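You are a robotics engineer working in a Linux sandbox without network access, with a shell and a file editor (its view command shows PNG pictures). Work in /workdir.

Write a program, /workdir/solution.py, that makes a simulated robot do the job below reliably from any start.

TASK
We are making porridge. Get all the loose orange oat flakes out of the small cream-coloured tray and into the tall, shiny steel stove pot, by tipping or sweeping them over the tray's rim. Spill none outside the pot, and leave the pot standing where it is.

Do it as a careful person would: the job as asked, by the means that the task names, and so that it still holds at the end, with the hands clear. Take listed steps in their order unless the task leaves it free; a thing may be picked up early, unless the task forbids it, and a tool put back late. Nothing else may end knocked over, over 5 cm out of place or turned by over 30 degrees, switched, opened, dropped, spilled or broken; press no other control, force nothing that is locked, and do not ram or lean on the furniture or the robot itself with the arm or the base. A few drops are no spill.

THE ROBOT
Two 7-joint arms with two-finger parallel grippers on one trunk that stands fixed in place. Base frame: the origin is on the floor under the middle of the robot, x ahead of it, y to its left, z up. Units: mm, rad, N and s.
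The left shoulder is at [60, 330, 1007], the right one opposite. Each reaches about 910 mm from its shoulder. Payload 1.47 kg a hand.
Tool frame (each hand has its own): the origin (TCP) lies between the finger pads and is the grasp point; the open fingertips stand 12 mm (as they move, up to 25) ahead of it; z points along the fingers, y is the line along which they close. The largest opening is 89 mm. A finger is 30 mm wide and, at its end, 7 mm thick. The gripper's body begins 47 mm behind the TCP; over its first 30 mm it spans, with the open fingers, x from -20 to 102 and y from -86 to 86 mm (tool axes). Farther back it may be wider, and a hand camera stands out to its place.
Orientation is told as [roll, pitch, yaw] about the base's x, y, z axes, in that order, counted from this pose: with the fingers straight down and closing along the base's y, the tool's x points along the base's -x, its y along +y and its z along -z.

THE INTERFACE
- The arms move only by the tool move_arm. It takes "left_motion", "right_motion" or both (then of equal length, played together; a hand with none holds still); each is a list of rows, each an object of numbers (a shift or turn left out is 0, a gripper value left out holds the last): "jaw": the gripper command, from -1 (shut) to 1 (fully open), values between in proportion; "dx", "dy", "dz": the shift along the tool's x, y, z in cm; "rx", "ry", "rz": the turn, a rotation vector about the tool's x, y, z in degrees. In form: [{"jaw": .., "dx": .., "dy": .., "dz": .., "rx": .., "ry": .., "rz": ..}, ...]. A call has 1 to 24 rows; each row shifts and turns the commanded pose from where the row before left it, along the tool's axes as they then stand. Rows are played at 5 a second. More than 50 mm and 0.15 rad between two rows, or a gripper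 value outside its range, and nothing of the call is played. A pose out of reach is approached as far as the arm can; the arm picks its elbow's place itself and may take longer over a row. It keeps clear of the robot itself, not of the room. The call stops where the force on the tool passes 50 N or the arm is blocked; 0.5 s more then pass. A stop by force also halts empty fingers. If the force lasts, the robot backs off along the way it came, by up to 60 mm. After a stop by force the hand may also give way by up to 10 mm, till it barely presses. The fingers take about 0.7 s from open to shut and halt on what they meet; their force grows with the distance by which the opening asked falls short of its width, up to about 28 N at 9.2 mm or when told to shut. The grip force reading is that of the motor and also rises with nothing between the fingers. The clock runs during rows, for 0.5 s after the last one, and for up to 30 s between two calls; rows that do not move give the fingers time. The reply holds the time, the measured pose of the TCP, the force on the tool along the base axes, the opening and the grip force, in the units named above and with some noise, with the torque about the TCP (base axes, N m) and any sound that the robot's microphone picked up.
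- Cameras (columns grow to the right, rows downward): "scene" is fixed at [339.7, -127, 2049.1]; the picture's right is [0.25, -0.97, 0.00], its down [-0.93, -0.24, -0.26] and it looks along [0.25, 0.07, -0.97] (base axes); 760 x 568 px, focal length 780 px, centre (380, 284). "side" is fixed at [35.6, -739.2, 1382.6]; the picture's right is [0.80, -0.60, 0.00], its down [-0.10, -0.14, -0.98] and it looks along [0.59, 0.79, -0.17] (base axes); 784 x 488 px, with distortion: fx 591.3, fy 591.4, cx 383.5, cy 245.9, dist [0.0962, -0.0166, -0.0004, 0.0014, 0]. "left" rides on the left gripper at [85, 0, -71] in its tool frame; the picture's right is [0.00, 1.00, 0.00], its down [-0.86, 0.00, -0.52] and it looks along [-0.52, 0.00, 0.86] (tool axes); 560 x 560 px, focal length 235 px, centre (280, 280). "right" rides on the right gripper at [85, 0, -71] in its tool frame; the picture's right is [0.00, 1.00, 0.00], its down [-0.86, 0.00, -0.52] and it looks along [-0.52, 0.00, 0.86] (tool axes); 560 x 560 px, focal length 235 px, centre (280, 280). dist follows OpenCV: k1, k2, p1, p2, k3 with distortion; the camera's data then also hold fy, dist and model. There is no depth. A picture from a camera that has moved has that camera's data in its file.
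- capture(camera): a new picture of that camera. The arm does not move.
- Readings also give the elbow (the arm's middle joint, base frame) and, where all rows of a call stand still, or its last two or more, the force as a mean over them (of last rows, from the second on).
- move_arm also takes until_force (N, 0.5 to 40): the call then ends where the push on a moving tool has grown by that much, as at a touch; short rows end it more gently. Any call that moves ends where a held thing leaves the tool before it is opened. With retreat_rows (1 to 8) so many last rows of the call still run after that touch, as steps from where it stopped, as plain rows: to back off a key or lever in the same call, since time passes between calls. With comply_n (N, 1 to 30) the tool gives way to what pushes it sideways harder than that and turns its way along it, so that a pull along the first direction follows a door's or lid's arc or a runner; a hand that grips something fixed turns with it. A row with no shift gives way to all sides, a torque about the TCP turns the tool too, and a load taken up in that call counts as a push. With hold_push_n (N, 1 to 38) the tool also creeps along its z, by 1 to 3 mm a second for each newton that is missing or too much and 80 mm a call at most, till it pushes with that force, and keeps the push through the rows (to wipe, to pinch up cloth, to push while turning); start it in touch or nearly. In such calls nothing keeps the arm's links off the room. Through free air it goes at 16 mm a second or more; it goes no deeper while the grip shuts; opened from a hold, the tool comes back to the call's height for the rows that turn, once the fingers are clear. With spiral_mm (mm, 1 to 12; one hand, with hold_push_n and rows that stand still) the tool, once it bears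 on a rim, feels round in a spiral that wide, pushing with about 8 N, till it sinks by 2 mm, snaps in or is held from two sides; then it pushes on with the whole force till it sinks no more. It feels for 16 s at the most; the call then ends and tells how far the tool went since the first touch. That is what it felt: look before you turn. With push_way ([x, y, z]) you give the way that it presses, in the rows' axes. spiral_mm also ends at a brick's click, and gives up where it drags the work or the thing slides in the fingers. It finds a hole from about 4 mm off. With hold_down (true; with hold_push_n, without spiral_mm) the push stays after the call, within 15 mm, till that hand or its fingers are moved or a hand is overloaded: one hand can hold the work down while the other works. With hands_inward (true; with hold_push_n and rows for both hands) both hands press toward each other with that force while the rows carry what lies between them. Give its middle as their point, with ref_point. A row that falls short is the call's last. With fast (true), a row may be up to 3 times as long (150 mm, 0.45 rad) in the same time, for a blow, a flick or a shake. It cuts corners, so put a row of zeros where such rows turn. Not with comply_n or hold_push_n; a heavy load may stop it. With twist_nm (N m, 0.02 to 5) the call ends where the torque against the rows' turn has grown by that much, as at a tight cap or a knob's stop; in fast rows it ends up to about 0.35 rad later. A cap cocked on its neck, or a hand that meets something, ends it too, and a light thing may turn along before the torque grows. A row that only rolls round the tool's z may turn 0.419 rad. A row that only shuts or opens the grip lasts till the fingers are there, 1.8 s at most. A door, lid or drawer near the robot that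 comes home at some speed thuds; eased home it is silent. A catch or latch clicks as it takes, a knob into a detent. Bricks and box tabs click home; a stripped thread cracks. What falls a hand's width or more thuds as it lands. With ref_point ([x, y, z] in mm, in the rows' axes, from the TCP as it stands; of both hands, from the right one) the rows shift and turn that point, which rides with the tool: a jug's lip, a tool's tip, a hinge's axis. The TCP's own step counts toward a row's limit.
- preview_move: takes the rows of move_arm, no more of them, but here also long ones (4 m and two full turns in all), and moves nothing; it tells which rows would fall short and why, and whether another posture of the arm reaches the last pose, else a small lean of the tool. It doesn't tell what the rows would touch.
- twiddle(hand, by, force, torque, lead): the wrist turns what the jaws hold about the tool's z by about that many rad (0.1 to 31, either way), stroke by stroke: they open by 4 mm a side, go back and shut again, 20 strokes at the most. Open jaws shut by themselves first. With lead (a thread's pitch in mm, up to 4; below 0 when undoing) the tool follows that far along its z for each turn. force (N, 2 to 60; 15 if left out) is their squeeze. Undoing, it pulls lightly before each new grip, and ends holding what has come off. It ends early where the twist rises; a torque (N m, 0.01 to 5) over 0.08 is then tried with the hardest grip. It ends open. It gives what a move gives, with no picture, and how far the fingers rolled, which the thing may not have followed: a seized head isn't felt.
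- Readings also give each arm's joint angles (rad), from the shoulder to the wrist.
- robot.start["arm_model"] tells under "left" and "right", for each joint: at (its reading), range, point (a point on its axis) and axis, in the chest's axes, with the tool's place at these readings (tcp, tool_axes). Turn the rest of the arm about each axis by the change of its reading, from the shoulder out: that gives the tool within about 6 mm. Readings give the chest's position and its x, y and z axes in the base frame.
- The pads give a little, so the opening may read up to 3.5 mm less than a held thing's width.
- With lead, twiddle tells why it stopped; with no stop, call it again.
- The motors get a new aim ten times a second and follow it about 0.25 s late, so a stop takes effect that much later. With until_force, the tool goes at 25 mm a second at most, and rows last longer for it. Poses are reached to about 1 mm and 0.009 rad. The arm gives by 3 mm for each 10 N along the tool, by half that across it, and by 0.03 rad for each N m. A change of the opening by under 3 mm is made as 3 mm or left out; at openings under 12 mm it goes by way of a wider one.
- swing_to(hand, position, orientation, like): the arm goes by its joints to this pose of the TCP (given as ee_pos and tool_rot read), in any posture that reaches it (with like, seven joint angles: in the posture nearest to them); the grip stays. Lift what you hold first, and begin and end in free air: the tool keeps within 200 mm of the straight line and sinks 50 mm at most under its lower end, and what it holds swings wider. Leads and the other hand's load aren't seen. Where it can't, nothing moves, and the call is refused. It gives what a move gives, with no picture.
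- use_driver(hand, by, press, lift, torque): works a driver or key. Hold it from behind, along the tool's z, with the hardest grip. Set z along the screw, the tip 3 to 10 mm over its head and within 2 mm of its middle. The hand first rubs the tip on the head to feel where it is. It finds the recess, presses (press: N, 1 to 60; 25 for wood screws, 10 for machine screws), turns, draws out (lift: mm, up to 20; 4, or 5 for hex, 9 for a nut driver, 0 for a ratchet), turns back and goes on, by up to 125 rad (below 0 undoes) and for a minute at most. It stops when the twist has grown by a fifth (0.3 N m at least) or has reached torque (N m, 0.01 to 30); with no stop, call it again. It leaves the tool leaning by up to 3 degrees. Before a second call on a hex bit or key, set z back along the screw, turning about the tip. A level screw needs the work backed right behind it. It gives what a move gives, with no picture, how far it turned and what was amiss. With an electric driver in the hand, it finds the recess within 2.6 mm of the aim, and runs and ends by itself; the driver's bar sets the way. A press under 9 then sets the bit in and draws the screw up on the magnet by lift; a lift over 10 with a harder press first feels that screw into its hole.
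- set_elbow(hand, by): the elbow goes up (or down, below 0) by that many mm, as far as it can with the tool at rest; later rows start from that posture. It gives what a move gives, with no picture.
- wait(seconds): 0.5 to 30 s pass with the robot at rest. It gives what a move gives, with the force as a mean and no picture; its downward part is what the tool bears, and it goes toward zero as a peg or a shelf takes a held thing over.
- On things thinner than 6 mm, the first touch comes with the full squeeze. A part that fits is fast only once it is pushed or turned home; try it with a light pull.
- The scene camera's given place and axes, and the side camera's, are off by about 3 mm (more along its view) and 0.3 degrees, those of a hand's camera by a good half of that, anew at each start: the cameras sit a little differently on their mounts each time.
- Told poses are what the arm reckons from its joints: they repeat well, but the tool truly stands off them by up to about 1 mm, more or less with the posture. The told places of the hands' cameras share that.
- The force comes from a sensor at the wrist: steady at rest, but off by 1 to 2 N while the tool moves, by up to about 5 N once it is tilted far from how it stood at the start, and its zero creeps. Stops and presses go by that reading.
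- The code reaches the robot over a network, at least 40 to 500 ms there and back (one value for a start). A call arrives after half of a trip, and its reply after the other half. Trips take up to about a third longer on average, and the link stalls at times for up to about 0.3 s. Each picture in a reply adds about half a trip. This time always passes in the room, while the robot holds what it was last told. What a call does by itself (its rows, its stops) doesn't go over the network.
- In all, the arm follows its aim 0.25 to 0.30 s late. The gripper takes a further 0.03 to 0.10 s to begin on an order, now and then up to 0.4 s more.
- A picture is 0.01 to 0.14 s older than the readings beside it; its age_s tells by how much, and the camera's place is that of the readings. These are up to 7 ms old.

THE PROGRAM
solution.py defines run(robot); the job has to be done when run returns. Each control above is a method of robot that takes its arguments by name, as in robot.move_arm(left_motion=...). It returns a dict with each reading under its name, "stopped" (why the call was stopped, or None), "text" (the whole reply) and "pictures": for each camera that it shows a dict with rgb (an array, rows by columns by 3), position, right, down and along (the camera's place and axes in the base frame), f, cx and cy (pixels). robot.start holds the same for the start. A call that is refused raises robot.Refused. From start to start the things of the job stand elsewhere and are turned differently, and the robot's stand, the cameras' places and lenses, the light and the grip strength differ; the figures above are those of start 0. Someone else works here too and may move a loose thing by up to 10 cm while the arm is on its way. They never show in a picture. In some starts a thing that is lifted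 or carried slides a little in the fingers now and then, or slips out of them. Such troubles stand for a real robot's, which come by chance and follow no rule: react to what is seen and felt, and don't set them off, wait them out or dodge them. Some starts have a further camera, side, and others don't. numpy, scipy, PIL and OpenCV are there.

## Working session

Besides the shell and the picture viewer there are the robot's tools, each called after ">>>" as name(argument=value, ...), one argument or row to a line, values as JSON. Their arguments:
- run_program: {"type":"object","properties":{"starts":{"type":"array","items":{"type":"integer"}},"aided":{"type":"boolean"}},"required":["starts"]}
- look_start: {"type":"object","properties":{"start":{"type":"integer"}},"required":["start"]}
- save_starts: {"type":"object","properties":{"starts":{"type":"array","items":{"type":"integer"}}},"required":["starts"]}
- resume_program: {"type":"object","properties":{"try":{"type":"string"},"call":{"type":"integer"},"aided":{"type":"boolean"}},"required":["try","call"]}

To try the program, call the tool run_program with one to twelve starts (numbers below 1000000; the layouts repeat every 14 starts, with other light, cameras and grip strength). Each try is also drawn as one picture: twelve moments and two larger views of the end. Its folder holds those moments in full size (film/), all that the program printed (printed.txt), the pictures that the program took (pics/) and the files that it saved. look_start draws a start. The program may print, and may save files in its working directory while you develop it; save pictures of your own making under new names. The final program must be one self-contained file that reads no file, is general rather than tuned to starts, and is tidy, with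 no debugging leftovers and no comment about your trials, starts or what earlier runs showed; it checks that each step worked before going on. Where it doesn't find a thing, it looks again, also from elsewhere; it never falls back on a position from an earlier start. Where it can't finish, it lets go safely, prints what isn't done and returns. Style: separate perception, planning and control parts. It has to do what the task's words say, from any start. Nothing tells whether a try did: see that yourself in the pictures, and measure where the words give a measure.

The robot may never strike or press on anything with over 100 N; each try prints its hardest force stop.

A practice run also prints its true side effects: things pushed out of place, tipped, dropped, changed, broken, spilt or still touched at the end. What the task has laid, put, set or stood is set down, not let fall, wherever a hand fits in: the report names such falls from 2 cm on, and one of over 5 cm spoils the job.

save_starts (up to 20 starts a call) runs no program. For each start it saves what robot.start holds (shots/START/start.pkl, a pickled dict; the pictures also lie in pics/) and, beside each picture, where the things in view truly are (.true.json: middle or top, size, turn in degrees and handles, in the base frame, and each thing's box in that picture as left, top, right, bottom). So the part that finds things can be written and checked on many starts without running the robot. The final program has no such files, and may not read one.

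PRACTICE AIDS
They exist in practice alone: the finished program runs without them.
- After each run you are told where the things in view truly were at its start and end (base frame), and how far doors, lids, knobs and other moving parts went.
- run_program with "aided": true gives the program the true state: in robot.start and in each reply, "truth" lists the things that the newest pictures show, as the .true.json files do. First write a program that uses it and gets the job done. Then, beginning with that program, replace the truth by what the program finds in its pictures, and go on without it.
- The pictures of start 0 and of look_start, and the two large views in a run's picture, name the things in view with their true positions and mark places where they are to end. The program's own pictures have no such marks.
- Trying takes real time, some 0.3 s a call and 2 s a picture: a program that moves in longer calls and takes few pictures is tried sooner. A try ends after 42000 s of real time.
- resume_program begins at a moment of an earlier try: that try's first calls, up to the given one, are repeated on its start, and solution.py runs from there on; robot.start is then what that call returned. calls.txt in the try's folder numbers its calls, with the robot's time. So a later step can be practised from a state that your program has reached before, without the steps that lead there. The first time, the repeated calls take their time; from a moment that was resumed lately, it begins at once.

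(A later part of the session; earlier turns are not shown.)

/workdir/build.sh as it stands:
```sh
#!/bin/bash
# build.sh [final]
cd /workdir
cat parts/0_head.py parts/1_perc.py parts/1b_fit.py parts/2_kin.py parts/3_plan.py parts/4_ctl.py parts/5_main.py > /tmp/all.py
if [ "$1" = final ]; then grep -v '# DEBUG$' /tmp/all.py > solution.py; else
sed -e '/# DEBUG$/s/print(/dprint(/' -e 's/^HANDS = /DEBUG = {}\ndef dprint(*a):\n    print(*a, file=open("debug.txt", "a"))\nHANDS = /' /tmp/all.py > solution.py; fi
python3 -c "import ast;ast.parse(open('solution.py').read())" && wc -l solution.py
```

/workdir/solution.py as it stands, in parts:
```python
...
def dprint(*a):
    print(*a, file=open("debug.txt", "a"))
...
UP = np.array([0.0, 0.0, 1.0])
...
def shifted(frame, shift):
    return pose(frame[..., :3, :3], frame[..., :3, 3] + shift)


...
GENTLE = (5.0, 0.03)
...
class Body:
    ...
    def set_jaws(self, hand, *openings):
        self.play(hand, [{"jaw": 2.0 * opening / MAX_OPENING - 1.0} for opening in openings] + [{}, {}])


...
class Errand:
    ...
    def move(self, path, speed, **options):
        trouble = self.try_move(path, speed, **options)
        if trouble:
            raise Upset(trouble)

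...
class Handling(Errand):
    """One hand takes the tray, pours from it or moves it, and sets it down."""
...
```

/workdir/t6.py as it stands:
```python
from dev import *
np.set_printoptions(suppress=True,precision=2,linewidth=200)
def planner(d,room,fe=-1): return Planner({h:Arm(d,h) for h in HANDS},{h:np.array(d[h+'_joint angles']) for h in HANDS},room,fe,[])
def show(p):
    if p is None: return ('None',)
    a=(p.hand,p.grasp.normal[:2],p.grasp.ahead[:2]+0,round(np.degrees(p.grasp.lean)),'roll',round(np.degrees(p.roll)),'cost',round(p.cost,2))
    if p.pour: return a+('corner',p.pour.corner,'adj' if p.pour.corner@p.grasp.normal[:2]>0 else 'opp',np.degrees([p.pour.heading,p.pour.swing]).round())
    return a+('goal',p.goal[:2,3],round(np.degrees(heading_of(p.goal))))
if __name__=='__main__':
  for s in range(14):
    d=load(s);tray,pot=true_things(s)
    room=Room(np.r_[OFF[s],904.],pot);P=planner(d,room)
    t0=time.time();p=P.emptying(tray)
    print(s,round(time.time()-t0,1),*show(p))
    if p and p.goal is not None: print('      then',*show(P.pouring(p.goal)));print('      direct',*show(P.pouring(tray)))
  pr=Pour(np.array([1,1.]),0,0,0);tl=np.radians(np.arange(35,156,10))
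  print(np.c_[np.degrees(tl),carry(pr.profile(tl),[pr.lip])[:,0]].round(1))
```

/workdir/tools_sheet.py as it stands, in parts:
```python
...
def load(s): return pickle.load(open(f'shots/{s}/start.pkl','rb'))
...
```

```bash
cd /workdir; python3 t6.py 2>&1 | head -40; diff <(cat parts_v3/3_plan.py | grep -n "def preference" -A12) <(cat parts/3_plan.py | grep -n "def preference" -A12) | head -30
```

```text
0 2.1 right [0. 1.] [1. 0.] 40 roll -100 cost 2.09 corner [ 1. -1.] opp [-96.   0.]
1 2.9 right [ 0. -1.] [-1.  0.] 55 roll -183 cost 0.54 corner [-1.  1.] opp [-84.   0.]
2 1.3 right [ 0. -1.] [1. 0.] 40 roll -195 cost 2.11 corner [1. 1.] opp [132.   0.]
3 2.3 right [0. 1.] [1. 0.] 55 roll -172 cost 1.94 corner [ 1. -1.] opp [-96.   0.]
4 11.9 left [1. 0.] [0. 1.] 25 roll 219 cost 3.89 goal [668. 230.] -137
      then right [0. 1.] [-1.  0.] 55 roll -137 cost 0.56 corner [-1. -1.] opp [120.   0.]
      direct left [ 0. -1.] [1. 0.] 55 roll 129 cost 6.2 corner [ 1. -1.] adj [-132.    0.]
5 1.4 right [0. 1.] [1. 0.] 48 roll -128 cost 2.06 corner [ 1. -1.] opp [-108.    0.]
6 19.1 right [ 0. -1.] [-1.  0.] 25 roll -111 cost 3.11 goal [623. 143.] -140
      then right [0. 1.] [-1.  0.] 48 roll -140 cost 0.27 corner [-1. -1.] opp [84.  0.]
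      direct right [1. 0.] [0. 1.] 48 roll -201 cost 4.26 corner [-1.  1.] opp [96.  0.]
7 1.4 left [0. 1.] [-1.  0.] 40 roll 87 cost 1.32 corner [-1. -1.] opp [96.  0.]
8 13.1 left [-1.  0.] [0. 1.] 25 roll 205 cost 3.92 goal [620. 237.] -135
      then right [0. 1.] [-1.  0.] 48 roll -135 cost 0.69 corner [-1. -1.] opp [144.   0.]
      direct left [ 0. -1.] [1. 0.] 55 roll 115 cost 6.11 corner [ 1. -1.] adj [-132.    0.]
9 2.3 right [ 0. -1.] [-1.  0.] 40 roll -67 cost 2.57 corner [-1.  1.] opp [-84.   0.]
10 1.2 right [0. 1.] [1. 0.] 48 roll -158 cost 1.82 corner [ 1. -1.] opp [-84.   0.]
11 6.4 left [1. 0.] [ 0. -1.] 48 roll 162 cost 4.99 goal [668. 146.] 38
      then right [0. 1.] [1. 0.] 55 roll -142 cost 2.03 corner [ 1. -1.] opp [-84.   0.]
      direct left [0. 1.] [-1.  0.] 55 roll 72 cost 9.26 corner [-1.  1.] adj [-144.    0.]
12 2.4 right [ 0. -1.] [1. 0.] 48 roll -162 cost 1.75 corner [1. 1.] opp [108.   0.]
13 2.3 right [ 0. -1.] [-1.  0.] 48 roll -108 cost 0.8 corner [-1.  1.] opp [-84.   0.]
[[ 35.    6.    0.   65.5]
 [ 45.    6.    0.   52. ]
 [ 55.    6.    0.   37.7]
 [ 65.    5.7   0.   18.7]
 [ 75.    5.    0.   -2.6]
 [ 85.    4.3   0.  -15.7]
 [ 95.    2.6   0.  -24.4]
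 [105.   -0.2   0.  -31.2]
 [115.   -3.    0.  -28.2]
 [125.   -5.8   0.  -17.3]
 [135.   -8.6   0.   -1.3]
 [145.  -10.    0.   11.6]
 [155.  -10.    0.   16.3]]
1,13c1,13
< 276:def preference(grasp, corner, flake_end):
< 277-    """The cost of what makes a pour less sure, whatever the arm's posture."""
< 278-    short_wall = abs(grasp.normal[0]) > 0.5
< 279-    beside_grip = corner @ grasp.normal[:2] > 0.0
< 280-    far_slide = corner[0] != flake_end
< 281-    grip_in_flakes = grasp.tool[0, 3] * flake_end > 0.0
< 282-    if short_wall and beside_grip:
< 283-        return np.inf
< 284-    return 3.5 * short_wall + 0.7 * far_slide + 0.5 * grip_in_flakes + 2.0 * (beside_grip and grip_in_flakes)
< 285-
< 286-
< 287-def plan_pours(trial, tool, grasp, grip, flake_end):
< 288-    """The pours, each after its cost, for a hand that holds the tray high where the trial's one path ends."""
---
> 304:def preference(grasp, corner, flake_end):
> 305-    """The cost of what makes a pour less sure, whatever the arm's posture."""
> 306-    short_wall = abs(grasp.normal[0]) > 0.5
> 307-    beside_grip = corner @ grasp.normal[:2] > 0.0
> 308-    far_slide = corner[0] != flake_end
> 309-    grip_in_flakes = grasp.tool[0, 3] * flake_end > 0.0
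> 310-    if short_wall and beside_grip:
> 311-        return np.inf
> 312-    return 3.5 * short_wall + 0.7 * far_slide + 0.5 * grip_in_flakes + beside_grip * (1.5 + grip_in_flakes)
> 313-
> 314-
> 315-def plan_pours(trial, tool, grasp, grip, flake_end):
> 316-    """The pours, each after its cost, for a hand that holds the tray high where the trial's one path ends."""
```

```bash
cd /workdir; cat > inject3.py <<'EOF'


LAYOUTS = {0: [669, 135], 1: [634, 158], 2: [700, 103], 3: [645, 152], 4: [643, 226], 5: [752, -3], 6: [678, 111], 7: [699, 110], 8: [644, 166], 9: [637, 100], 10: [687, 100], 11: [733, 130], 12: [634, 149], 13: [629, 149]}
_run = run
def run(robot):
    tr = robot.start["truth"]
    things = tr["things"] if isinstance(tr, dict) else tr
    c = [t for t in things if t["name"] == "nut tray"][0]["centre"]
    lay = min(LAYOUTS, key=lambda s: np.hypot(LAYOUTS[s][0] - c[0], LAYOUTS[s][1] - c[1]))
    height = TESTS.get(lay, 80)
    dprint("layout", lay, height)
    once = [1]
    old = Handling.take
    def take(self):
        old(self)
        if once and once.pop():
            self.move([shifted(self.tool, UP * height)], GENTLE)
            self.body.set_jaws(self.hand, 20.0)
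            self.move([shifted(self.tool, UP * 25)], GENTLE)
            self.body.set_jaws(self.hand, 0.0)
    Handling.take = take
    _run(robot)
EOF
./build.sh; cat inject3.py >> solution.py; echo "TESTS = {0: 70, 1: 100, 4: 60, 8: 130, 9: 90, 5: 80}" >> solution.py; python3 -c "import ast;ast.parse(open('solution.py').read())"; ls runs | sed 's/.*start//' | sort -n | uniq | tr '\n' ' '
```

```text
1593 solution.py
0 1 6 11 15 16 17 18 19 21 22 23 24 26 27 28 29 31 38 40 41 42 44 45 47 48 49 51 56 300 301 302 303 304 305 306 307 308 309 310 311 312 313 314 315 316 317 318 319 320 321 322 323 324 325 326 327 328 329 330 331 332 333 334 335 336 337 338 339 340 341 342 343 344 345 346 347 350 352 353 355 360 361 362 364 366 367 369 374 
```

>>> run_program(
  starts=[308,309,312,313,316,317],
  aided=true,
)

```text
start 308: the program ran to its end; ended at 538 s after 251 calls; force stops 0; side effects: none; picture: runs/026_start308/film.png
truly, at the start (base frame, mm): nut tray middle [669.0, 135.0, 921.0], turned 80.0 degrees; steel stove pot middle [678.0, -226.0, 999.0], turned 0.0 degrees
truly, at the end (base frame, mm): nut tray middle [666.0, 132.0, 921.0], turned 80.0 degrees; steel stove pot middle [678.0, -226.0, 999.0], turned 0.0 degrees; capsule coffee machine capsule lid middle [735.0, -540.0, 1184.0], turned to -0.0 degrees (shut 0.0, open 75.0)
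truly, parts that move: hob front left dial turns from -165 (shut) to 0 (open) degrees: 0 at the start, 0 to 0 on the way, 0 at the end; hob back left dial turns from -165 (shut) to 0 (open) degrees: 0 at the start, 0 to 0 on the way, 0 at the end; hob back right dial turns from -165 (shut) to 0 (open) degrees: 0 at the start, 0 to 0 on the way, 0 at the end; hob front right dial turns from -165 (shut) to 0 (open) degrees: 0 at the start, 0 to 0 on the way, 0 at the end; capsule coffee machine capsule lid turns from 0 (shut) to 75 (open) degrees: -0 at the start, -0 to -0 on the way, -0 at the end; cooker hood pull-out screen slides from 0 (shut) to 160 (open) mm: 0 at the start, 0 to 0 on the way, 0 at the end; capsule coffee machine espresso key slides from 0 (shut) to 2 (open) mm: -0 at the start, -0 to -0 on the way, -0 at the end; capsule coffee machine lungo key slides from 0 (shut) to 2 (open) mm: -0 at the start, -0 to -0 on the way, -0 at the end
Looking again: the tray has left the fingers.
Looking again: the flake is not seen in the tray.
Looking again: the flake is not seen in the tray.
Done: the flakes are in the pot and the tray is back in its place.

start 309: the program ran to its end; ended at 209 s after 89 calls; force stops 0; side effects: none; picture: runs/026_start309/film.png
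truly, at the start (base frame, mm): nut tray middle [634.0, 158.0, 921.0], turned 177.0 degrees; steel stove pot middle [651.0, -119.0, 999.0], turned 164.0 degrees
truly, at the end (base frame, mm): nut tray middle [631.0, 169.0, 921.0], turned -180.0 degrees; steel stove pot middle [651.0, -119.0, 999.0], turned 164.0 degrees; capsule coffee machine capsule lid middle [735.0, -540.0, 1184.0], turned to -0.0 degrees (shut 0.0, open 75.0)
truly, parts that move: hob front left dial turns from -165 (shut) to 0 (open) degrees: 0 at the start, 0 to 0 on the way, 0 at the end; hob back left dial turns from -165 (shut) to 0 (open) degrees: 0 at the start, 0 to 0 on the way, 0 at the end; hob back right dial turns from -165 (shut) to 0 (open) degrees: 0 at the start, 0 to 0 on the way, 0 at the end; hob front right dial turns from -165 (shut) to 0 (open) degrees: 0 at the start, 0 to 0 on the way, 0 at the end; capsule coffee machine capsule lid turns from 0 (shut) to 75 (open) degrees: -0 at the start, -0 to -0 on the way, -0 at the end; cooker hood pull-out screen slides from 0 (shut) to 160 (open) mm: 0 at the start, 0 to 0 on the way, 0 at the end; capsule coffee machine espresso key slides from 0 (shut) to 2 (open) mm: -0 at the start, -0 to -0 on the way, -0 at the end
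Looking again: the tray has left the fingers.
Looking again: stopped in row 5 (right hand): the held thing left the tool; the commanded pose is now the measured one.
Not done: the tray is empty and back in its place, but some flakes lie outside the pot.

start 312: the program ran to its end; ended at 573 s after 279 calls; force stops 0; side effects: none; picture: runs/026_start312/film.png
truly, at the start (base frame, mm): nut tray middle [643.0, 226.0, 921.0], turned -51.0 degrees; steel stove pot middle [740.0, -126.0, 999.0], turned -83.0 degrees
truly, at the end (base frame, mm): nut tray middle [643.0, 229.0, 921.0], turned -52.0 degrees; steel stove pot middle [740.0, -126.0, 999.0], turned -83.0 degrees
truly, parts that move: hob front left dial turns from -165 (shut) to 0 (open) degrees: 0 at the start, 0 to 0 on the way, 0 at the end; hob back left dial turns from -165 (shut) to 0 (open) degrees: 0 at the start, 0 to 0 on the way, 0 at the end; hob back right dial turns from -165 (shut) to 0 (open) degrees: 0 at the start, 0 to 0 on the way, 0 at the end; hob front right dial turns from -165 (shut) to 0 (open) degrees: 0 at the start, 0 to 0 on the way, 0 at the end; capsule coffee machine capsule lid turns from 0 (shut) to 75 (open) degrees: -0 at the start, -0 to -0 on the way, -0 at the end; cooker hood pull-out screen slides from 0 (shut) to 160 (open) mm: 0 at the start, 0 to 0 on the way, 0 at the end
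Looking again: the arm fell short.
Looking again: the tray is sliding out of the fingers.
Looking again: stopped in row 8 (left hand): the force on the tool changed by as much as was asked; the commanded pose now lies on the row's line, as far along as the tool got.
Looking again: the flake is not seen in the tray.
Looking again: the flake is not seen in the tray.
Looking again: the flake is not seen in the tray.
Looking again: the flake is not seen in the tray.
Looking again: the flake is not seen in the tray.
Not done: the tray is empty and back in its place, but some flakes lie outside the pot.

start 313: the program ran to its end; ended at 379 s after 151 calls; force stops 0; side effects: none; picture: runs/026_start313/film.png
truly, at the start (base frame, mm): nut tray middle [752.0, -3.0, 921.0], turned 52.0 degrees; steel stove pot middle [780.0, -282.0, 999.0], turned 3.0 degrees
truly, at the end (base frame, mm): nut tray middle [745.0, 0.0, 921.0], turned 52.0 degrees; steel stove pot middle [780.0, -282.0, 999.0], turned 3.0 degrees
truly, parts that move: hob front left dial turns from -165 (shut) to 0 (open) degrees: 0 at the start, 0 to 0 on the way, 0 at the end; hob back left dial turns from -165 (shut) to 0 (open) degrees: 0 at the start, 0 to 0 on the way, 0 at the end; hob back right dial turns from -165 (shut) to 0 (open) degrees: 0 at the start, 0 to 0 on the way, 0 at the end; hob front right dial turns from -165 (shut) to 0 (open) degrees: 0 at the start, 0 to 0 on the way, 0 at the end; capsule coffee machine capsule lid turns from 0 (shut) to 75 (open) degrees: -0 at the start, -0 to -0 on the way, -0 at the end; capsule coffee machine espresso key slides from 0 (shut) to 2 (open) mm: -0 at the start, -0 to -0 on the way, -0 at the end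; capsule coffee machine lungo key slides from 0 (shut) to 2 (open) mm: -0 at the start, -0 to -0 on the way, -0 at the end; capsule coffee machine hot water key slides from 0 (shut) to 2 (open) mm: -0 at the start, -0 to -0 on the way, -0 at the end
Looking again: stopped in row 8 (right hand): the held thing left the tool; the commanded pose is now the measured one.
Looking again: stopped in row 7 (right hand): the held thing left the tool; the commanded pose is now the measured one.
Looking again: the tray is sliding out of the fingers.
Looking again: stopped in row 5 (right hand): the held thing left the tool; the commanded pose is now the measured one.
Looking again: the tray is sliding out of the fingers.
Done: the flakes are in the pot and the tray is back in its place.

start 316: the program ran to its end; ended at 602 s after 274 calls; force stops 0; side effects: none; picture: runs/026_start316/film.png
truly, at the start (base frame, mm): nut tray middle [644.0, 166.0, 921.0], turned -65.0 degrees; steel stove pot middle [718.0, -87.0, 999.0], turned -132.0 degrees
truly, at the end (base frame, mm): nut tray middle [646.0, 171.0, 921.0], turned -65.0 degrees; steel stove pot middle [718.0, -87.0, 999.0], turned -133.0 degrees; capsule coffee machine capsule lid middle [735.0, -490.0, 1184.0], turned to -0.0 degrees (shut 0.0, open 75.0)
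truly, parts that move: capsule coffee machine capsule lid turns from 0 (shut) to 75 (open) degrees: -0 at the start, -0 to -0 on the way, -0 at the end; hob front left dial turns from -165 (shut) to 0 (open) degrees: 0 at the start, 0 to 0 on the way, 0 at the end; hob back left dial turns from -165 (shut) to 0 (open) degrees: 0 at the start, 0 to 0 on the way, 0 at the end; hob back right dial turns from -165 (shut) to 0 (open) degrees: 0 at the start, 0 to 0 on the way, 0 at the end; hob front right dial turns from -165 (shut) to 0 (open) degrees: 0 at the start, 0 to 0 on the way, 0 at the end; cooker hood pull-out screen slides from 0 (shut) to 160 (open) mm: 0 at the start, 0 to 0 on the way, 0 at the end
Looking again: the tray has left the fingers.
Looking again: the tray is sliding out of the fingers.
Looking again: the flake is not seen in the tray.
Not done: the tray is empty and back in its place, but some flakes lie outside the pot.

start 317: the program ran to its end; ended at 180 s after 68 calls; force stops 0; side effects: none; picture: runs/026_start317/film.png
truly, at the start (base frame, mm): nut tray middle [637.0, 100.0, 921.0], turned -67.0 degrees; steel stove pot middle [665.0, -258.0, 999.0], turned 15.0 degrees
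truly, at the end (base frame, mm): nut tray middle [622.0, 98.0, 921.0], turned -72.0 degrees; steel stove pot middle [665.0, -258.0, 999.0], turned 15.0 degrees; capsule coffee machine capsule lid middle [735.0, -590.0, 1184.0], turned to -0.0 degrees (shut 0.0, open 75.0)
truly, parts that move: hob front left dial turns from -165 (shut) to 0 (open) degrees: 0 at the start, 0 to 0 on the way, 0 at the end; hob back left dial turns from -165 (shut) to 0 (open) degrees: 0 at the start, 0 to 0 on the way, 0 at the end; hob back right dial turns from -165 (shut) to 0 (open) degrees: 0 at the start, 0 to 0 on the way, 0 at the end; hob front right dial turns from -165 (shut) to 0 (open) degrees: 0 at the start, 0 to 0 on the way, 0 at the end; capsule coffee machine capsule lid turns from 0 (shut) to 75 (open) degrees: -0 at the start, -0 to -0 on the way, -0 at the end; cooker hood pull-out screen slides from 0 (shut) to 160 (open) mm: 0 at the start, 0 to 0 on the way, 0 at the end
Looking again: the tray has left the fingers.
Done: the flakes are in the pot and the tray is back in its place.
```

```bash
cd /workdir; for s in 308 312; do echo "== $s"; grep -v "^    \|^grip\|^tilt\|^pot \|^confirm\|^tray\|^calib" runs/026_start$s/debug.txt | cut -c1-190; done
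```

```text
== 308
layout 0 70
survey 1 False [] [530. -36. 904.] [ 653.6 -227.1 1094. ] [667.4 133.6] 79.8 -1.0 0.85
plan right [0. 1. 0.] [ 1. -0. -0.] [  40. -100.] 2.09 Pour(corner=array([ 1., -1.]), sway=np.float64(0.17453292519943295), heading=np.float64(-1.6755160819145565), swing=np.float64(0.0))
survey 1 False [[662.  46. 904.]] [530. -36. 904.] [ 653.5 -227.1 1094. ] [656.4 140.5] 77.0 -1.0 0.94
plan right [0. 1. 0.] [ 1. -0. -0.] [ 48. 217.] 3.08 Pour(corner=array([ 1., -1.]), sway=np.float64(0.17453292519943295), heading=np.float64(-1.6755160819145565), swing=np.float64(0.0))
pour 1.9 Pour(corner=array([ 1., -1.]), sway=np.float64(0.17453292519943295), heading=np.float64(-1.6755160819145565), swing=np.float64(0.0))
emptied True 0.18
survey 1 True [[663.  46. 904.]] [530. -36. 904.] [ 653.4 -227.2 1094. ] [657.4 140.4] 77.3 0.0 0.26
plan left [0. 1. 0.] [-1.  0.  0.] [25. 27.] 2.05 [717.39847201 170.35706341]
survey 1 True [[664.  48. 904.]] [530. -36. 904.] [ 653.4 -227.2 1094. ] [716.8 170.6] 77.2 0.0 0.28
plan Pick(hand='left', flake=array([663.59259259,  47.81481481, 904.        ]), cost=np.float64(0.711702599312631))
reach 0.23 [663.6  47.8 904. ] 10.0
offsets [[1.4 1.2 0. ]] [32]
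reach 0.43 [716.8 170.6 915. ] 20.0
in tray 0 0
survey 1 True [[669.  45. 904.]] [530. -36. 904.] [ 653.4 -227.1 1094. ] [716.8 170.6] 77.3 0.0 0.27
plan Pick(hand='left', flake=array([669.21568627,  45.17647059, 904.        ]), cost=np.float64(0.8371482450118954))
reach 0.35 [669.2  45.2 904. ] 10.0
offsets [[1.2 3.  0. ]] [38]
reach 0.35 [716.8 170.6 915. ] 20.0
in tray 0 0
survey 1 True [[619.  -4. 904.]] [530. -36. 904.] [ 653.3 -227.1 1094. ] [716.8 170.6] 77.3 0.0 0.25
plan Pick(hand='left', flake=array([618.70175439,  -3.57894737, 904.        ]), cost=np.float64(0.5708267303324114))
reach 0.08 [618.7  -3.6 904. ] 0.0
offsets [[0.1 2.9 0. ]] [31]
reach 0.42 [716.8 170.6 915. ] 20.0
in tray 0 73
survey 1 False [] [530. -36. 904.] [ 653.3 -227.2 1094. ] [716.8 170.6] 77.3 -1.0 0.7
plan left [0. 1. 0.] [ 1. -0. -0.] [ 25. -63.] 4.41 [620. 184.]
survey 1 False [] [530. -36. 904.] [ 653.3 -227.2 1094. ] [618.6 181.4] 42.8 -1.0 0.7
plan right [ 0. -1.  0.] [ 1.  0. -0.] [ 48. 183.] 1.59 Pour(corner=array([1., 1.]), sway=np.float64(0.17453292519943295), heading=np.float64(1.6755160819145565), swing=np.float64(0.0))
pour 1.27 Pour(corner=array([1., 1.]), sway=np.float64(0.17453292519943295), heading=np.float64(1.6755160819145565), swing=np.float64(0.0))
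emptied True 0.13
survey 1 True [] [530. -36. 904.] [ 653.4 -227.2 1094. ] [618.5 180.8] 42.9 0.0 0.25
plan left [0. 1. 0.] [ 1. -0. -0.] [ 25. -97.] 0.36 [666.60882294 133.71683556]
survey 1 True [] [530. -36. 904.] [ 653.4 -227.2 1094. ] [664.6 131. ] 80.2 0.0 0.29
plan None
== 312
layout 4 60
survey 1 False [] [582.  16. 904.] [ 736.8 -102.2 1094. ] [642.8 225.7] 128.5 1.0 0.91
plan left [1. 0. 0.] [-0. -1. -0.] [ 25. 219.] 3.79 [672. 196.]
survey 1 False [[566. 198. 904.]
 [614. 318. 904.]] [582.  16. 904.] [ 736.9 -102.3 1094. ] [700.3 212.5] 88.5 1.0 0.93
plan right [0. 1. 0.] [ 1. -0. -0.] [ 40. -42.] 3.84 Pour(corner=array([ 1., -1.]), sway=0.0, heading=np.float64(-1.6755160819145565), swing=np.float64(0.0))
pour 0.76 Pour(corner=array([ 1., -1.]), sway=0.0, heading=np.float64(-1.6755160819145565), swing=np.float64(0.0))
emptied False 0.87
survey 1 False [[566. 198. 904.]] [582.  16. 904.] [ 736.9 -102.3 1094. ] [700.6 211.7] 88.6 1.0 0.95
plan left [0. 1. 0.] [ 1. -0. -0.] [ 25. -51.] 4.17 [672. 196.]
survey 1 False [[566. 198. 904.]
 [614. 317. 904.]] [582.  16. 904.] [ 736.9 -102.2 1094. ] [673.  195.9] 40.6 1.0 0.94
plan right [ 0. -1.  0.] [ 1.  0. -0.] [ 40. 181.] 1.46 Pour(corner=array([1., 1.]), sway=0.0, heading=np.float64(2.5132741228718345), swing=np.float64(0.0))
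pour 0.37 Pour(corner=array([1., 1.]), sway=0.0, heading=np.float64(2.5132741228718345), swing=np.float64(0.0))
emptied True 0.18
survey 1 True [[566. 198. 904.]
 [614. 317. 904.]] [582.  16. 904.] [ 736.9 -102.3 1094. ] [673.2 196.3] 40.8 0.0 0.2
plan Pick(hand='left', flake=array([613.77777778, 317.11111111, 904.        ]), cost=np.float64(0.08309394276628128))
reach 0.05 [613.8 317.1 904. ] 0.0
offsets [[ -48.  -119.4    0. ]
 [  -1.4   -1.6    0. ]] [26, 25]
reach 0.0 [673.2 196.3 915. ] 0.0
survey 1 True [[566. 198. 904.]
 [614. 318. 904.]] [582.  16. 904.] [ 736.9 -102.3 1094. ] [661.8 139.4] 42.0 0.0 0.21
plan Pick(hand='left', flake=array([614., 318., 904.]), cost=np.float64(0.06902417043633369))
reach 0.01 [614. 318. 904.] 0.0
offsets [[ -48.7 -120.5    0. ]
 [  -1.2   -2.5    0. ]] [30, 33]
reach 0.03 [661.8 139.4 915. ] 0.0
in tray 0 0
survey 1 True [[566. 198. 904.]] [582.  16. 904.] [ 736.9 -102.3 1094. ] [661.8 139.4] 42.0 0.0 0.23
plan Pick(hand='left', flake=array([566., 198., 904.]), cost=np.float64(0.08122204494196389))
reach 0.05 [566. 198. 904.] 0.0
offsets [[ -1.7  -1.2   0. ]
 [ 46.1 116.4   0. ]] [29, 19]
reach 0.0 [661.8 139.4 915. ] 0.0
in tray 0 0
survey 1 True [[566. 198. 904.]] [582.  16. 904.] [ 736.9 -102.3 1094. ] [661.8 139.4] 42.0 0.0 0.21
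plan Pick(hand='left', flake=array([566.18181818, 197.81818182, 904.        ]), cost=np.float64(0.08114322248275727))
reach 0.05 [566.2 197.8 904. ] 0.0
offsets [[ -2.7  -1.    0. ]
 [ 45.9 116.6   0. ]] [29, 19]
reach 0.0 [661.8 139.4 915. ] 0.0
in tray 0 0
survey 1 True [[566. 198. 904.]
 [613. 317. 904.]] [582.  16. 904.] [ 736.9 -102.3 1094. ] [661.8 139.4] 42.0 0.0 0.23
plan Pick(hand='left', flake=array([613., 317., 904.]), cost=np.float64(0.04730327925476263))
reach 0.01 [613. 317. 904.] 0.0
offsets [[ -47.6 -119.6    0. ]
 [  -0.4   -1.3    0. ]] [31, 31]
reach 0.03 [661.8 139.4 915. ] 0.0
in tray 0 0
survey 1 True [[566. 198. 904.]
 [613. 317. 904.]] [582.  16. 904.] [ 736.8 -102.3 1094. ] [661.8 139.4] 42.0 0.0 0.24
plan Pick(hand='left', flake=array([566., 198., 904.]), cost=np.float64(0.08129404500041464))
reach 0.05 [566. 198. 904.] 0.0
offsets [[ -1.7  -1.2   0. ]
 [ 47.  116.    0. ]] [29, 18]
reach 0.0 [661.8 139.4 915. ] 0.0
in tray 0 0
survey 1 True [[566. 198. 904.]] [582.  16. 904.] [ 736.9 -102.2 1094. ] [661.8 139.5] 42.0 0.0 0.23
plan left [-1.  0.  0.] [ 0. -1.  0.] [  25. -188.] 0.78 [641.24526266 226.44548451]
survey 1 True [[566. 198. 904.]] [582.  16. 904.] [ 736.8 -102.2 1094. ] [642.7 229.3] 128.4 0.0 0.19
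plan None
```

```bash
cd /workdir; for s in 309 316 313 317; do echo "== $s"; grep -v "^    \|^grip\|^tilt\|^pot \|^confirm\|^tray\|^calib" runs/026_start$s/debug.txt | cut -c1-170; done
```

```text
== 309
layout 1 100
survey 1 False [] [534. -36. 904.] [ 676.6 -127.4 1094. ] [637.1 155.3] 177.1 -1.0 0.85
plan right [ 0. -1.  0.] [-1. -0.  0.] [  48. -183.] 0.54 Pour(corner=array([-1.,  1.]), sway=0.0, heading=np.float64(-1.4660765716752369), swing=np.float64(0.0))
survey 1 False [[660.  35. 904.]] [534. -36. 904.] [ 676.6 -127.4 1094. ] [633.4 166.2] -178.4 -1.0 0.91
plan right [0. 1. 0.] [-1.  0.  0.] [ 48. 141.] 0.54 Pour(corner=array([-1., -1.]), sway=0.0, heading=np.float64(1.6755160819145565), swing=np.float64(0.0))
survey 1 False [[659.  35. 904.]] [534. -36. 904.] [ 676.7 -127.4 1094. ] [633.6 164.5] -179.8 -1.0 0.91
plan right [ 0. -1.  0.] [-1. -0.  0.] [ 48. 140.] 1.28 Pour(corner=array([-1.,  1.]), sway=0.0, heading=np.float64(-1.4660765716752369), swing=np.float64(0.0))
pour 0.23 Pour(corner=array([-1.,  1.]), sway=0.0, heading=np.float64(-1.4660765716752369), swing=np.float64(0.0))
emptied True 0.15
survey 1 True [[659.  35. 904.]] [534. -36. 904.] [ 676.5 -127.6 1094. ] [633.6 166.5] -179.5 0.0 0.23
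plan None
== 316
layout 8 130
survey 1 False [] [536.  12. 904.] [ 737.6  -73.  1094. ] [647.4 163.5] 115.4 1.0 0.92
plan left [1. 0. 0.] [-0. -1. -0.] [ 25. 205.] 3.85 [626. 232.]
survey 1 False [[574. 253. 904.]
 [578. 276. 904.]
 [590. 163. 904.]] [536.  12. 904.] [ 737.5  -72.9 1094. ] [653.1 232.6] 98.2 1.0 0.87
plan right [0. 1. 0.] [ 1. -0. -0.] [ 40. -32.] 2.3 Pour(corner=array([ 1., -1.]), sway=0.0, heading=np.float64(-1.6755160819145565), swing=np.float64(0.0))
pour 0.89 Pour(corner=array([ 1., -1.]), sway=0.0, heading=np.float64(-1.8849555921538759), swing=np.float64(0.0))
emptied True 0.15
survey 1 True [[574. 253. 904.]
 [579. 275. 904.]
 [590. 163. 904.]] [536.  12. 904.] [ 737.4  -73.  1094. ] [655.2 234.1] 98.0 0.0 0.21
plan right [-1.  0.  0.] [ 0. -1.  0.] [  55. -122.] 0.81 [715.15145439 234.06129793]
survey 1 True [[574. 253. 904.]
 [579. 275. 904.]
 [590. 163. 904.]] [536.  12. 904.] [ 737.4  -73.  1094. ] [705.5 229.4] 97.8 0.0 0.19
plan Pick(hand='left', flake=array([574.4, 253. , 904. ]), cost=np.float64(0.08392128507712779))
reach 0.05 [574.4 253.  904. ] 0.0
offsets [[-4.4  6.5  0. ]
 [ 0.1 28.2  0. ]
 [79.4 68.8  0. ]] [43, 40, 8]
reach 0.0 [705.5 229.4 915. ] 0.0
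in tray 0 168
survey 1 False [[566. 133. 904.]
 [565. 150. 904.]
 [717. 194. 904.]] [536.  12. 904.] [ 737.4  -73.  1094. ] [631.6 165.6] 97.4 0.0 0.21
plan left [0. 1. 0.] [ 1. -0. -0.] [ 25. -43.] 4.4 [626. 232.]
survey 1 False [[717. 194. 904.]] [536.  12. 904.] [ 737.4  -73.1 1094. ] [621.7 219.9] 45.1 0.0 0.18
plan left [0. 1. 0.] [ 1. -0. -0.] [ 25. -95.] 1.37 [621.69585035  99.87654857]
survey 1 False [[717. 194. 904.]] [536.  12. 904.] [ 737.4  -73.1 1094. ] [622.7  93.3] 45.1 0.0 0.22
plan Pick(hand='left', flake=array([716.91891892, 194.37837838, 904.        ]), cost=np.float64(0.4525801026492825))
reach 0.35 [716.9 194.4 904. ] 10.0
offsets [[-3.3  5.4  0. ]] [45]
reach 0.07 [622.7  93.3 915. ] 0.0
in tray 0 0
survey 1 False [[711. 191. 904.]] [536.  12. 904.] [ 737.4  -73.1 1094. ] [622.7  93.3] 45.1 0.0 0.22
plan Pick(hand='left', flake=array([711.14893617, 191.44680851, 904.        ]), cost=np.float64(0.4169708617238708))
reach 0.31 [711.1 191.4 904. ] 10.0
offsets [[-3.1  5.3  0. ]] [41]
reach 0.04 [622.7  93.3 915. ] 0.0
in tray 0 80
survey 1 False [] [536.  12. 904.] [ 737.4  -73.1 1094. ] [622.7  93.3] 45.1 -1.0 0.8
plan right [0. 1. 0.] [ 1. -0. -0.] [ 40. 185.] 2.12 Pour(corner=array([ 1., -1.]), sway=np.float64(0.17453292519943295), heading=np.float64(-1.8849555921538759), swing=n
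pour 1.8 Pour(corner=array([ 1., -1.]), sway=np.float64(0.17453292519943295), heading=np.float64(-1.8849555921538759), swing=np.float64(0.0))
emptied True 0.12
survey 1 True [] [536.  12. 904.] [ 737.4  -73.1 1094. ] [623.1  95.6] 44.7 0.0 0.21
plan left [0. 1. 0.] [-1.  0.  0.] [  25. -275.] 0.85 [647.41463867 167.47000081]
survey 1 True [] [536.  12. 904.] [ 737.4  -73.  1094. ] [649.7 168.1] 115.1 0.0 0.19
plan None
== 313
layout 5 80
survey 1 False [] [630. -76. 904.] [ 752.8 -274.  1094. ] [750.    6.2] 51.6 -1.0 0.81
plan right [0. 1. 0.] [ 1. -0. -0.] [  48. -128.] 2.05 Pour(corner=array([ 1., -1.]), sway=np.float64(0.17453292519943295), heading=np.float64(-1.8849555921538759), swing
survey 1 False [] [630. -76. 904.] [ 752.8 -274.  1094. ] [745.9   9.3] 52.6 -1.0 0.85
plan right [0. 1. 0.] [ 1. -0. -0.] [ 48. 193.] 2.97 Pour(corner=array([ 1., -1.]), sway=np.float64(0.17453292519943295), heading=np.float64(-1.8849555921538759), swing=n
survey 1 False [] [630. -76. 904.] [ 752.8 -273.9 1094. ] [724.   17.8] 46.8 -1.0 0.9
plan right [ 0. -1.  0.] [ 1.  0. -0.] [ 40. 187.] 2.37 Pour(corner=array([1., 1.]), sway=np.float64(0.17453292519943295), heading=np.float64(1.8849555921538759), swing=n
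pour 1.31 Pour(corner=array([1., 1.]), sway=np.float64(0.17453292519943295), heading=np.float64(1.8849555921538759), swing=np.float64(0.0))
survey 1 False [] [630. -76. 904.] [ 752.9 -274.  1094. ] [725.   33.7] 46.9 1.0 0.84
plan right [ 0. -1.  0.] [ 1.  0. -0.] [ 40. 187.] 1.3 Pour(corner=array([1., 1.]), sway=0.0, heading=np.float64(1.8849555921538759), swing=np.float64(0.0))
survey 1 False [] [630. -76. 904.] [ 752.9 -274.  1094. ] [727.8  29.3] 45.7 1.0 0.84
plan right [ 0. -1.  0.] [ 1.  0. -0.] [ 40. 186.] 2.11 Pour(corner=array([1., 1.]), sway=0.0, heading=np.float64(1.8849555921538759), swing=np.float64(0.0))
pour 0.12 Pour(corner=array([1., 1.]), sway=0.0, heading=np.float64(1.8849555921538759), swing=np.float64(0.0))
emptied True 0.15
survey 1 True [] [630. -76. 904.] [ 752.8 -273.6 1094. ] [728.7  28. ] 45.9 0.0 0.2
plan left [1. 0. 0.] [-0. -1. -0.] [40. 86.] 0.18 [751.31916142  -4.77723424]
survey 1 True [] [630. -76. 904.] [ 752.8 -273.7 1094. ] [743.    9.5] 51.8 0.0 0.21
plan None
== 317
layout 9 90
survey 1 False [] [524. -80. 904.] [ 634.7 -259.8 1094. ] [629.7 103.7] 113.4 1.0 0.88
plan right [0. 1. 0.] [ 1. -0. -0.] [ 40. -66.] 2.79 Pour(corner=array([ 1., -1.]), sway=0.0, heading=np.float64(-1.4660765716752369), swing=np.float64(0.0))
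survey 1 False [] [524. -80. 904.] [ 634.6 -259.8 1094. ] [614.  101.8] 107.2 1.0 0.93
plan right [0. 1. 0.] [ 1. -0. -0.] [ 40. -23.] 1.98 Pour(corner=array([ 1., -1.]), sway=0.0, heading=np.float64(-1.4660765716752369), swing=np.float64(0.0))
pour 0.82 Pour(corner=array([ 1., -1.]), sway=0.0, heading=np.float64(-1.4660765716752369), swing=np.float64(0.0))
emptied True 0.12
survey 1 True [] [524. -80. 904.] [ 634.8 -259.6 1094. ] [614.1 101.7] 108.0 0.0 0.24
plan None
```

```bash
cd /workdir; cat > t34.py <<'EOF'
# the touch/closed picture pairs of every pinch
import sys,glob,cv2,numpy as np,json,os
ims=[]
for run in sys.argv[1:]:
    fs=[f for f in sorted(glob.glob(f'runs/{run}/pics/*.png')) if ('left' in f or 'right' in f)]
    pos=[np.array(json.load(open(f[:-3]+'json'))['position']) for f in fs]
    al=[np.array(json.load(open(f[:-3]+'json'))['along']) for f in fs]
    for k in range(len(fs)-2):
        if np.linalg.norm(pos[k]-pos[k+1])<2 and pos[k][2]<1045 and 'pics/000' not in fs[k]:
            for f in fs[k:k+3]:
                im=cv2.resize(cv2.imread(f)[255:385,215:345],(260,260),interpolation=cv2.INTER_CUBIC)
                im=np.ascontiguousarray((255*(im/255)**.6).astype(np.uint8))
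                cv2.putText(im,run[-3:]+' '+os.path.basename(f)[:3],(5,20),0,.6,(0,255,0),2);ims.append(im)
while len(ims)%6: ims.append(0*ims[0])
cv2.imwrite('v.png',np.vstack([np.hstack(ims[i:i+6]) for i in range(0,len(ims),6)]))
EOF
python3 t34.py 026_start308 026_start316 026_start312; grep -h "stopped in row" runs/026_start3{08,16,12}/debug.txt | cut -c1-60
```

```text
    158.9 r 9 [604.4, 121.0, 947.3] [-0.108, 0.693, 0.88, 1.
    197.3 l 9 [677.4, 210.6, 944.7] [0.22, 0.651, -0.279, 1.
    221.8 l 11 [663.6, 39.0, 931.7] [0.401, 0.724, -0.01, 1.
    267.6 l 10 [678.1, 54.1, 931.6] [0.297, 0.745, 0.291, 1.
    308.9 l 10 [618.7, -0.4, 929.3] [0.298, 0.702, 0.374, 1.
    375.5 l 9 [567.0, 199.7, 947.6] [-0.105, 0.089, 0.503, 2
    490.4 r 9 [630.2, 125.4, 947.4] [-1.813, -0.691, 2.382, 
    529.5 l 9 [613.6, 112.4, 944.7] [0.239, 0.602, 0.426, 1.
    183.4 r 9 [608.3, 194.9, 956.3] [0.457, 0.853, 0.271, 1.
    219.3 r 9 [714.1, 165.1, 955.9] [0.449, 0.922, 0.492, 1.
    246.0 l 10 [570.4, 258.8, 929.8] [-0.387, 0.218, 0.565, 
    307.6 l 9 [571.0, 244.4, 956.9] [-0.719, 0.075, 1.033, 2
    342.1 l 9 [565.6, 111.4, 944.6] [-0.332, 0.389, 1.023, 1
    367.1 l 10 [720.9, 206.5, 932.0] [-0.178, 0.763, 0.66, 1
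    406.0 l 11 [711.9, 204.9, 932.3] [-0.084, 0.742, 0.536, 
    542.3 r 9 [561.1, 109.4, 953.7] [0.618, 0.337, 0.105, 1.
    589.3 l 9 [590.9, 175.5, 956.1] [-0.113, 0.129, 0.302, 2
    130.8 r 9 [651.8, 177.7, 960.7] [0.41, 0.873, 0.281, 1.0
    180.7 l 9 [617.8, 212.5, 944.5] [-0.401, 0.288, 0.796, 1
    289.3 r 9 [670.3, 129.2, 952.5] [0.035, 0.798, 0.752, 1.
    317.3 l 11 [613.1, 315.5, 929.2] [-0.52, 0.375, 0.634, 1
    330.7 l 11 [673.6, 196.9, 963.6] [-0.187, 0.641, 0.607, 
    353.7 l 11 [613.0, 315.8, 929.3] [-0.436, 0.347, 0.527, 
    393.3 l 11 [565.0, 196.5, 929.4] [-0.318, 0.253, 0.627, 
    431.4 l 11 [563.3, 196.6, 929.3] [-0.284, 0.241, 0.588, 
    469.9 l 10 [612.0, 316.3, 929.4] [-0.33, 0.333, 0.407, 1
    509.1 l 10 [564.7, 196.5, 929.3] [-0.166, 0.223, 0.457, 
    564.1 l 9 [674.9, 166.8, 951.0] [0.51, 0.41, -0.152, 1.6
```

View /workdir/v.png

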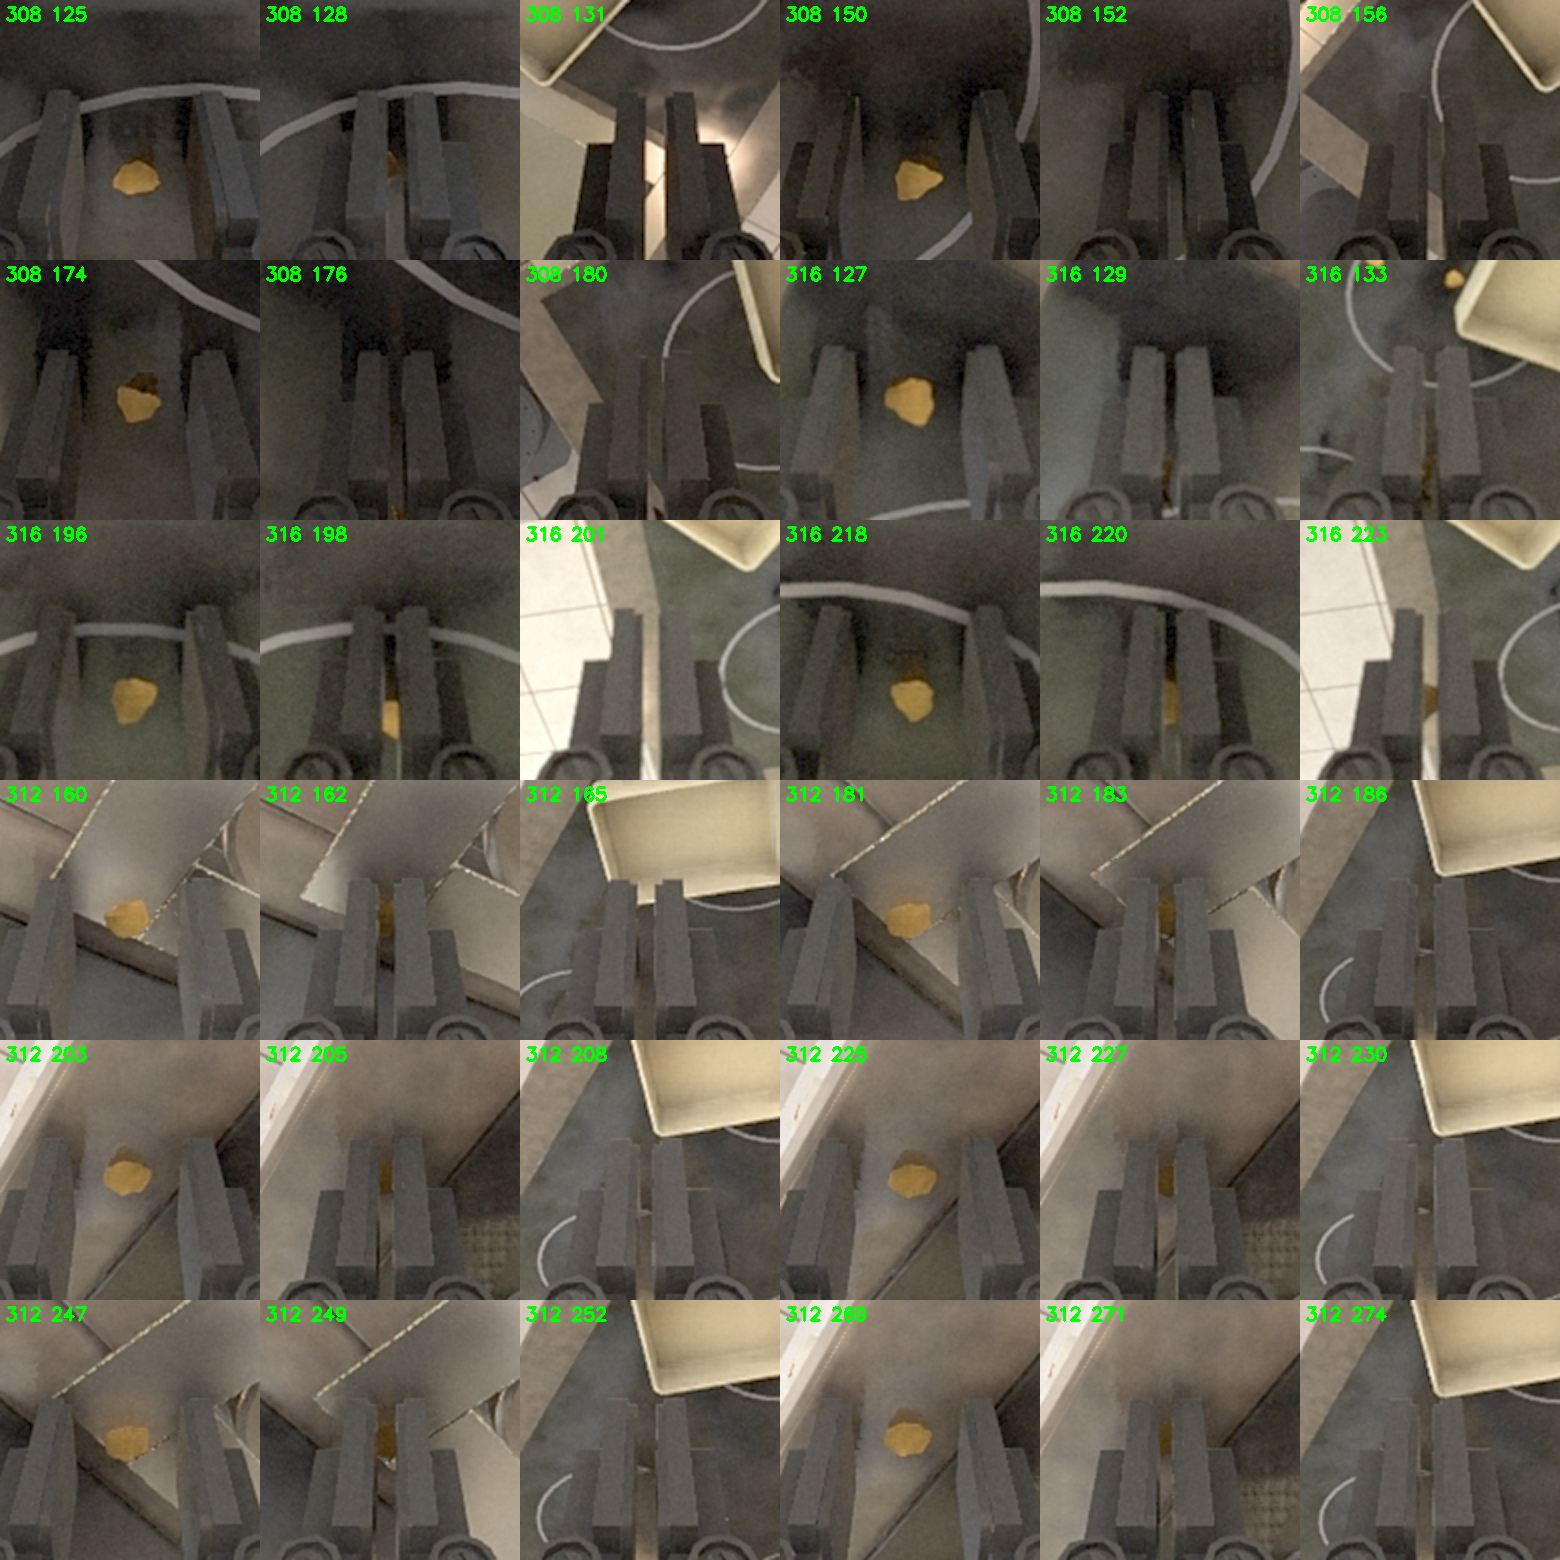

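```bash
cd /workdir; for f in runs/0{0,1}*_start*/printed.txt; do n=$(grep -c "Looking again" $f); [ $n -gt 0 ] && echo "$(dirname $f | sed 's/runs.//') $(grep -c 'left the' $f) out, $(grep -c 'sliding' $f) slid, $(grep -c 'not where\|moved' $f) moved, $n in all"; done; ls -d runs/0{0,1}*_start* | wc -l
```

```text
007_start18 0 out, 0 slid, 1 moved, 1 in all
008_start31 1 out, 0 slid, 0 moved, 1 in all
008_start40 0 out, 0 slid, 0 moved, 1 in all
008_start41 1 out, 0 slid, 0 moved, 1 in all
009_start49 0 out, 0 slid, 0 moved, 1 in all
013_start305 0 out, 1 slid, 0 moved, 1 in all
014_start312 0 out, 1 slid, 0 moved, 1 in all
014_start319 0 out, 1 slid, 0 moved, 1 in all
014_start323 0 out, 0 slid, 1 moved, 1 in all
016_start333 0 out, 1 slid, 0 moved, 1 in all
017_start338 0 out, 1 slid, 0 moved, 1 in all
017_start340 0 out, 0 slid, 1 moved, 1 in all
019_start367 2 out, 0 slid, 0 moved, 2 in all
91
```

```bash
cd /workdir; grep -h -B1 "held thing left" runs/0*/debug.txt | cut -c1-75 | grep -v "^--" | awk '{print}' | head -70
```

```text
grip (9, 7, 6) (11, 6, 6) 0.0 0.0 [-0. -0. -0.] [ 0. -0. -0.] depth 20.8
    28.4 r 13 [622.1, 100.5, 1025.1] [0.656, 0.377, 0.082, 1.695, -1.244, 0
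grip (6, 2, 1) (6, 2, 1) -0.05 0.0 [0. 0. 0.] [ 0.  0. -0.] depth 20.1
    88.7 r 13 [623.1, 99.2, 1063.2] [1.292, 0.401, -0.681, 1.707, -0.742, 0
grip (0, 0, 0) (0, 0, 0) 0.0 0.0 [0. 0. 0.] [ 0. -0.  0.] depth 8.8
    191.7 l 5 [682.2, 137.7, 971.2] [0.075, 0.314, 0.328, 1.855, -0.974, 0.
grip (0, 0, 0) (0, 0, 0) 0.0 0.0 [0. 0. 0.] [-0. -0. -0.] depth 23.2
    81.1 r 13 [600.4, 118.8, 1015.3] [0.929, 0.426, -0.145, 1.609, -0.888, 
grip (0, 0, 0) (0, 0, 0) 0.0 0.0 [ 0. -0. -0.] [-0. -0.  0.] depth 20.4
    31.8 r 19 [695.7, 1.7, 987.2] [0.546, 0.449, -0.12, 1.67, 1.061, 0.438,
grip (0, 0, 0) (0, 0, 0) 0.0 0.0 [-0.  0.  0.] [-0. -0.  0.] depth 19.6
    76.4 r 13 [691.5, 4.5, 1058.6] [0.52, 0.367, -0.103, 1.614, 0.834, 0.53
grip (0, 0, 0) (0, 0, 0) 0.0 0.0 [ 0. -0.  0.] [-0. -0. -0.] depth 23.1
    187.7 r 13 [734.7, -34.9, 1031.2] [0.319, 0.497, 0.051, 1.449, 0.473, 0
```

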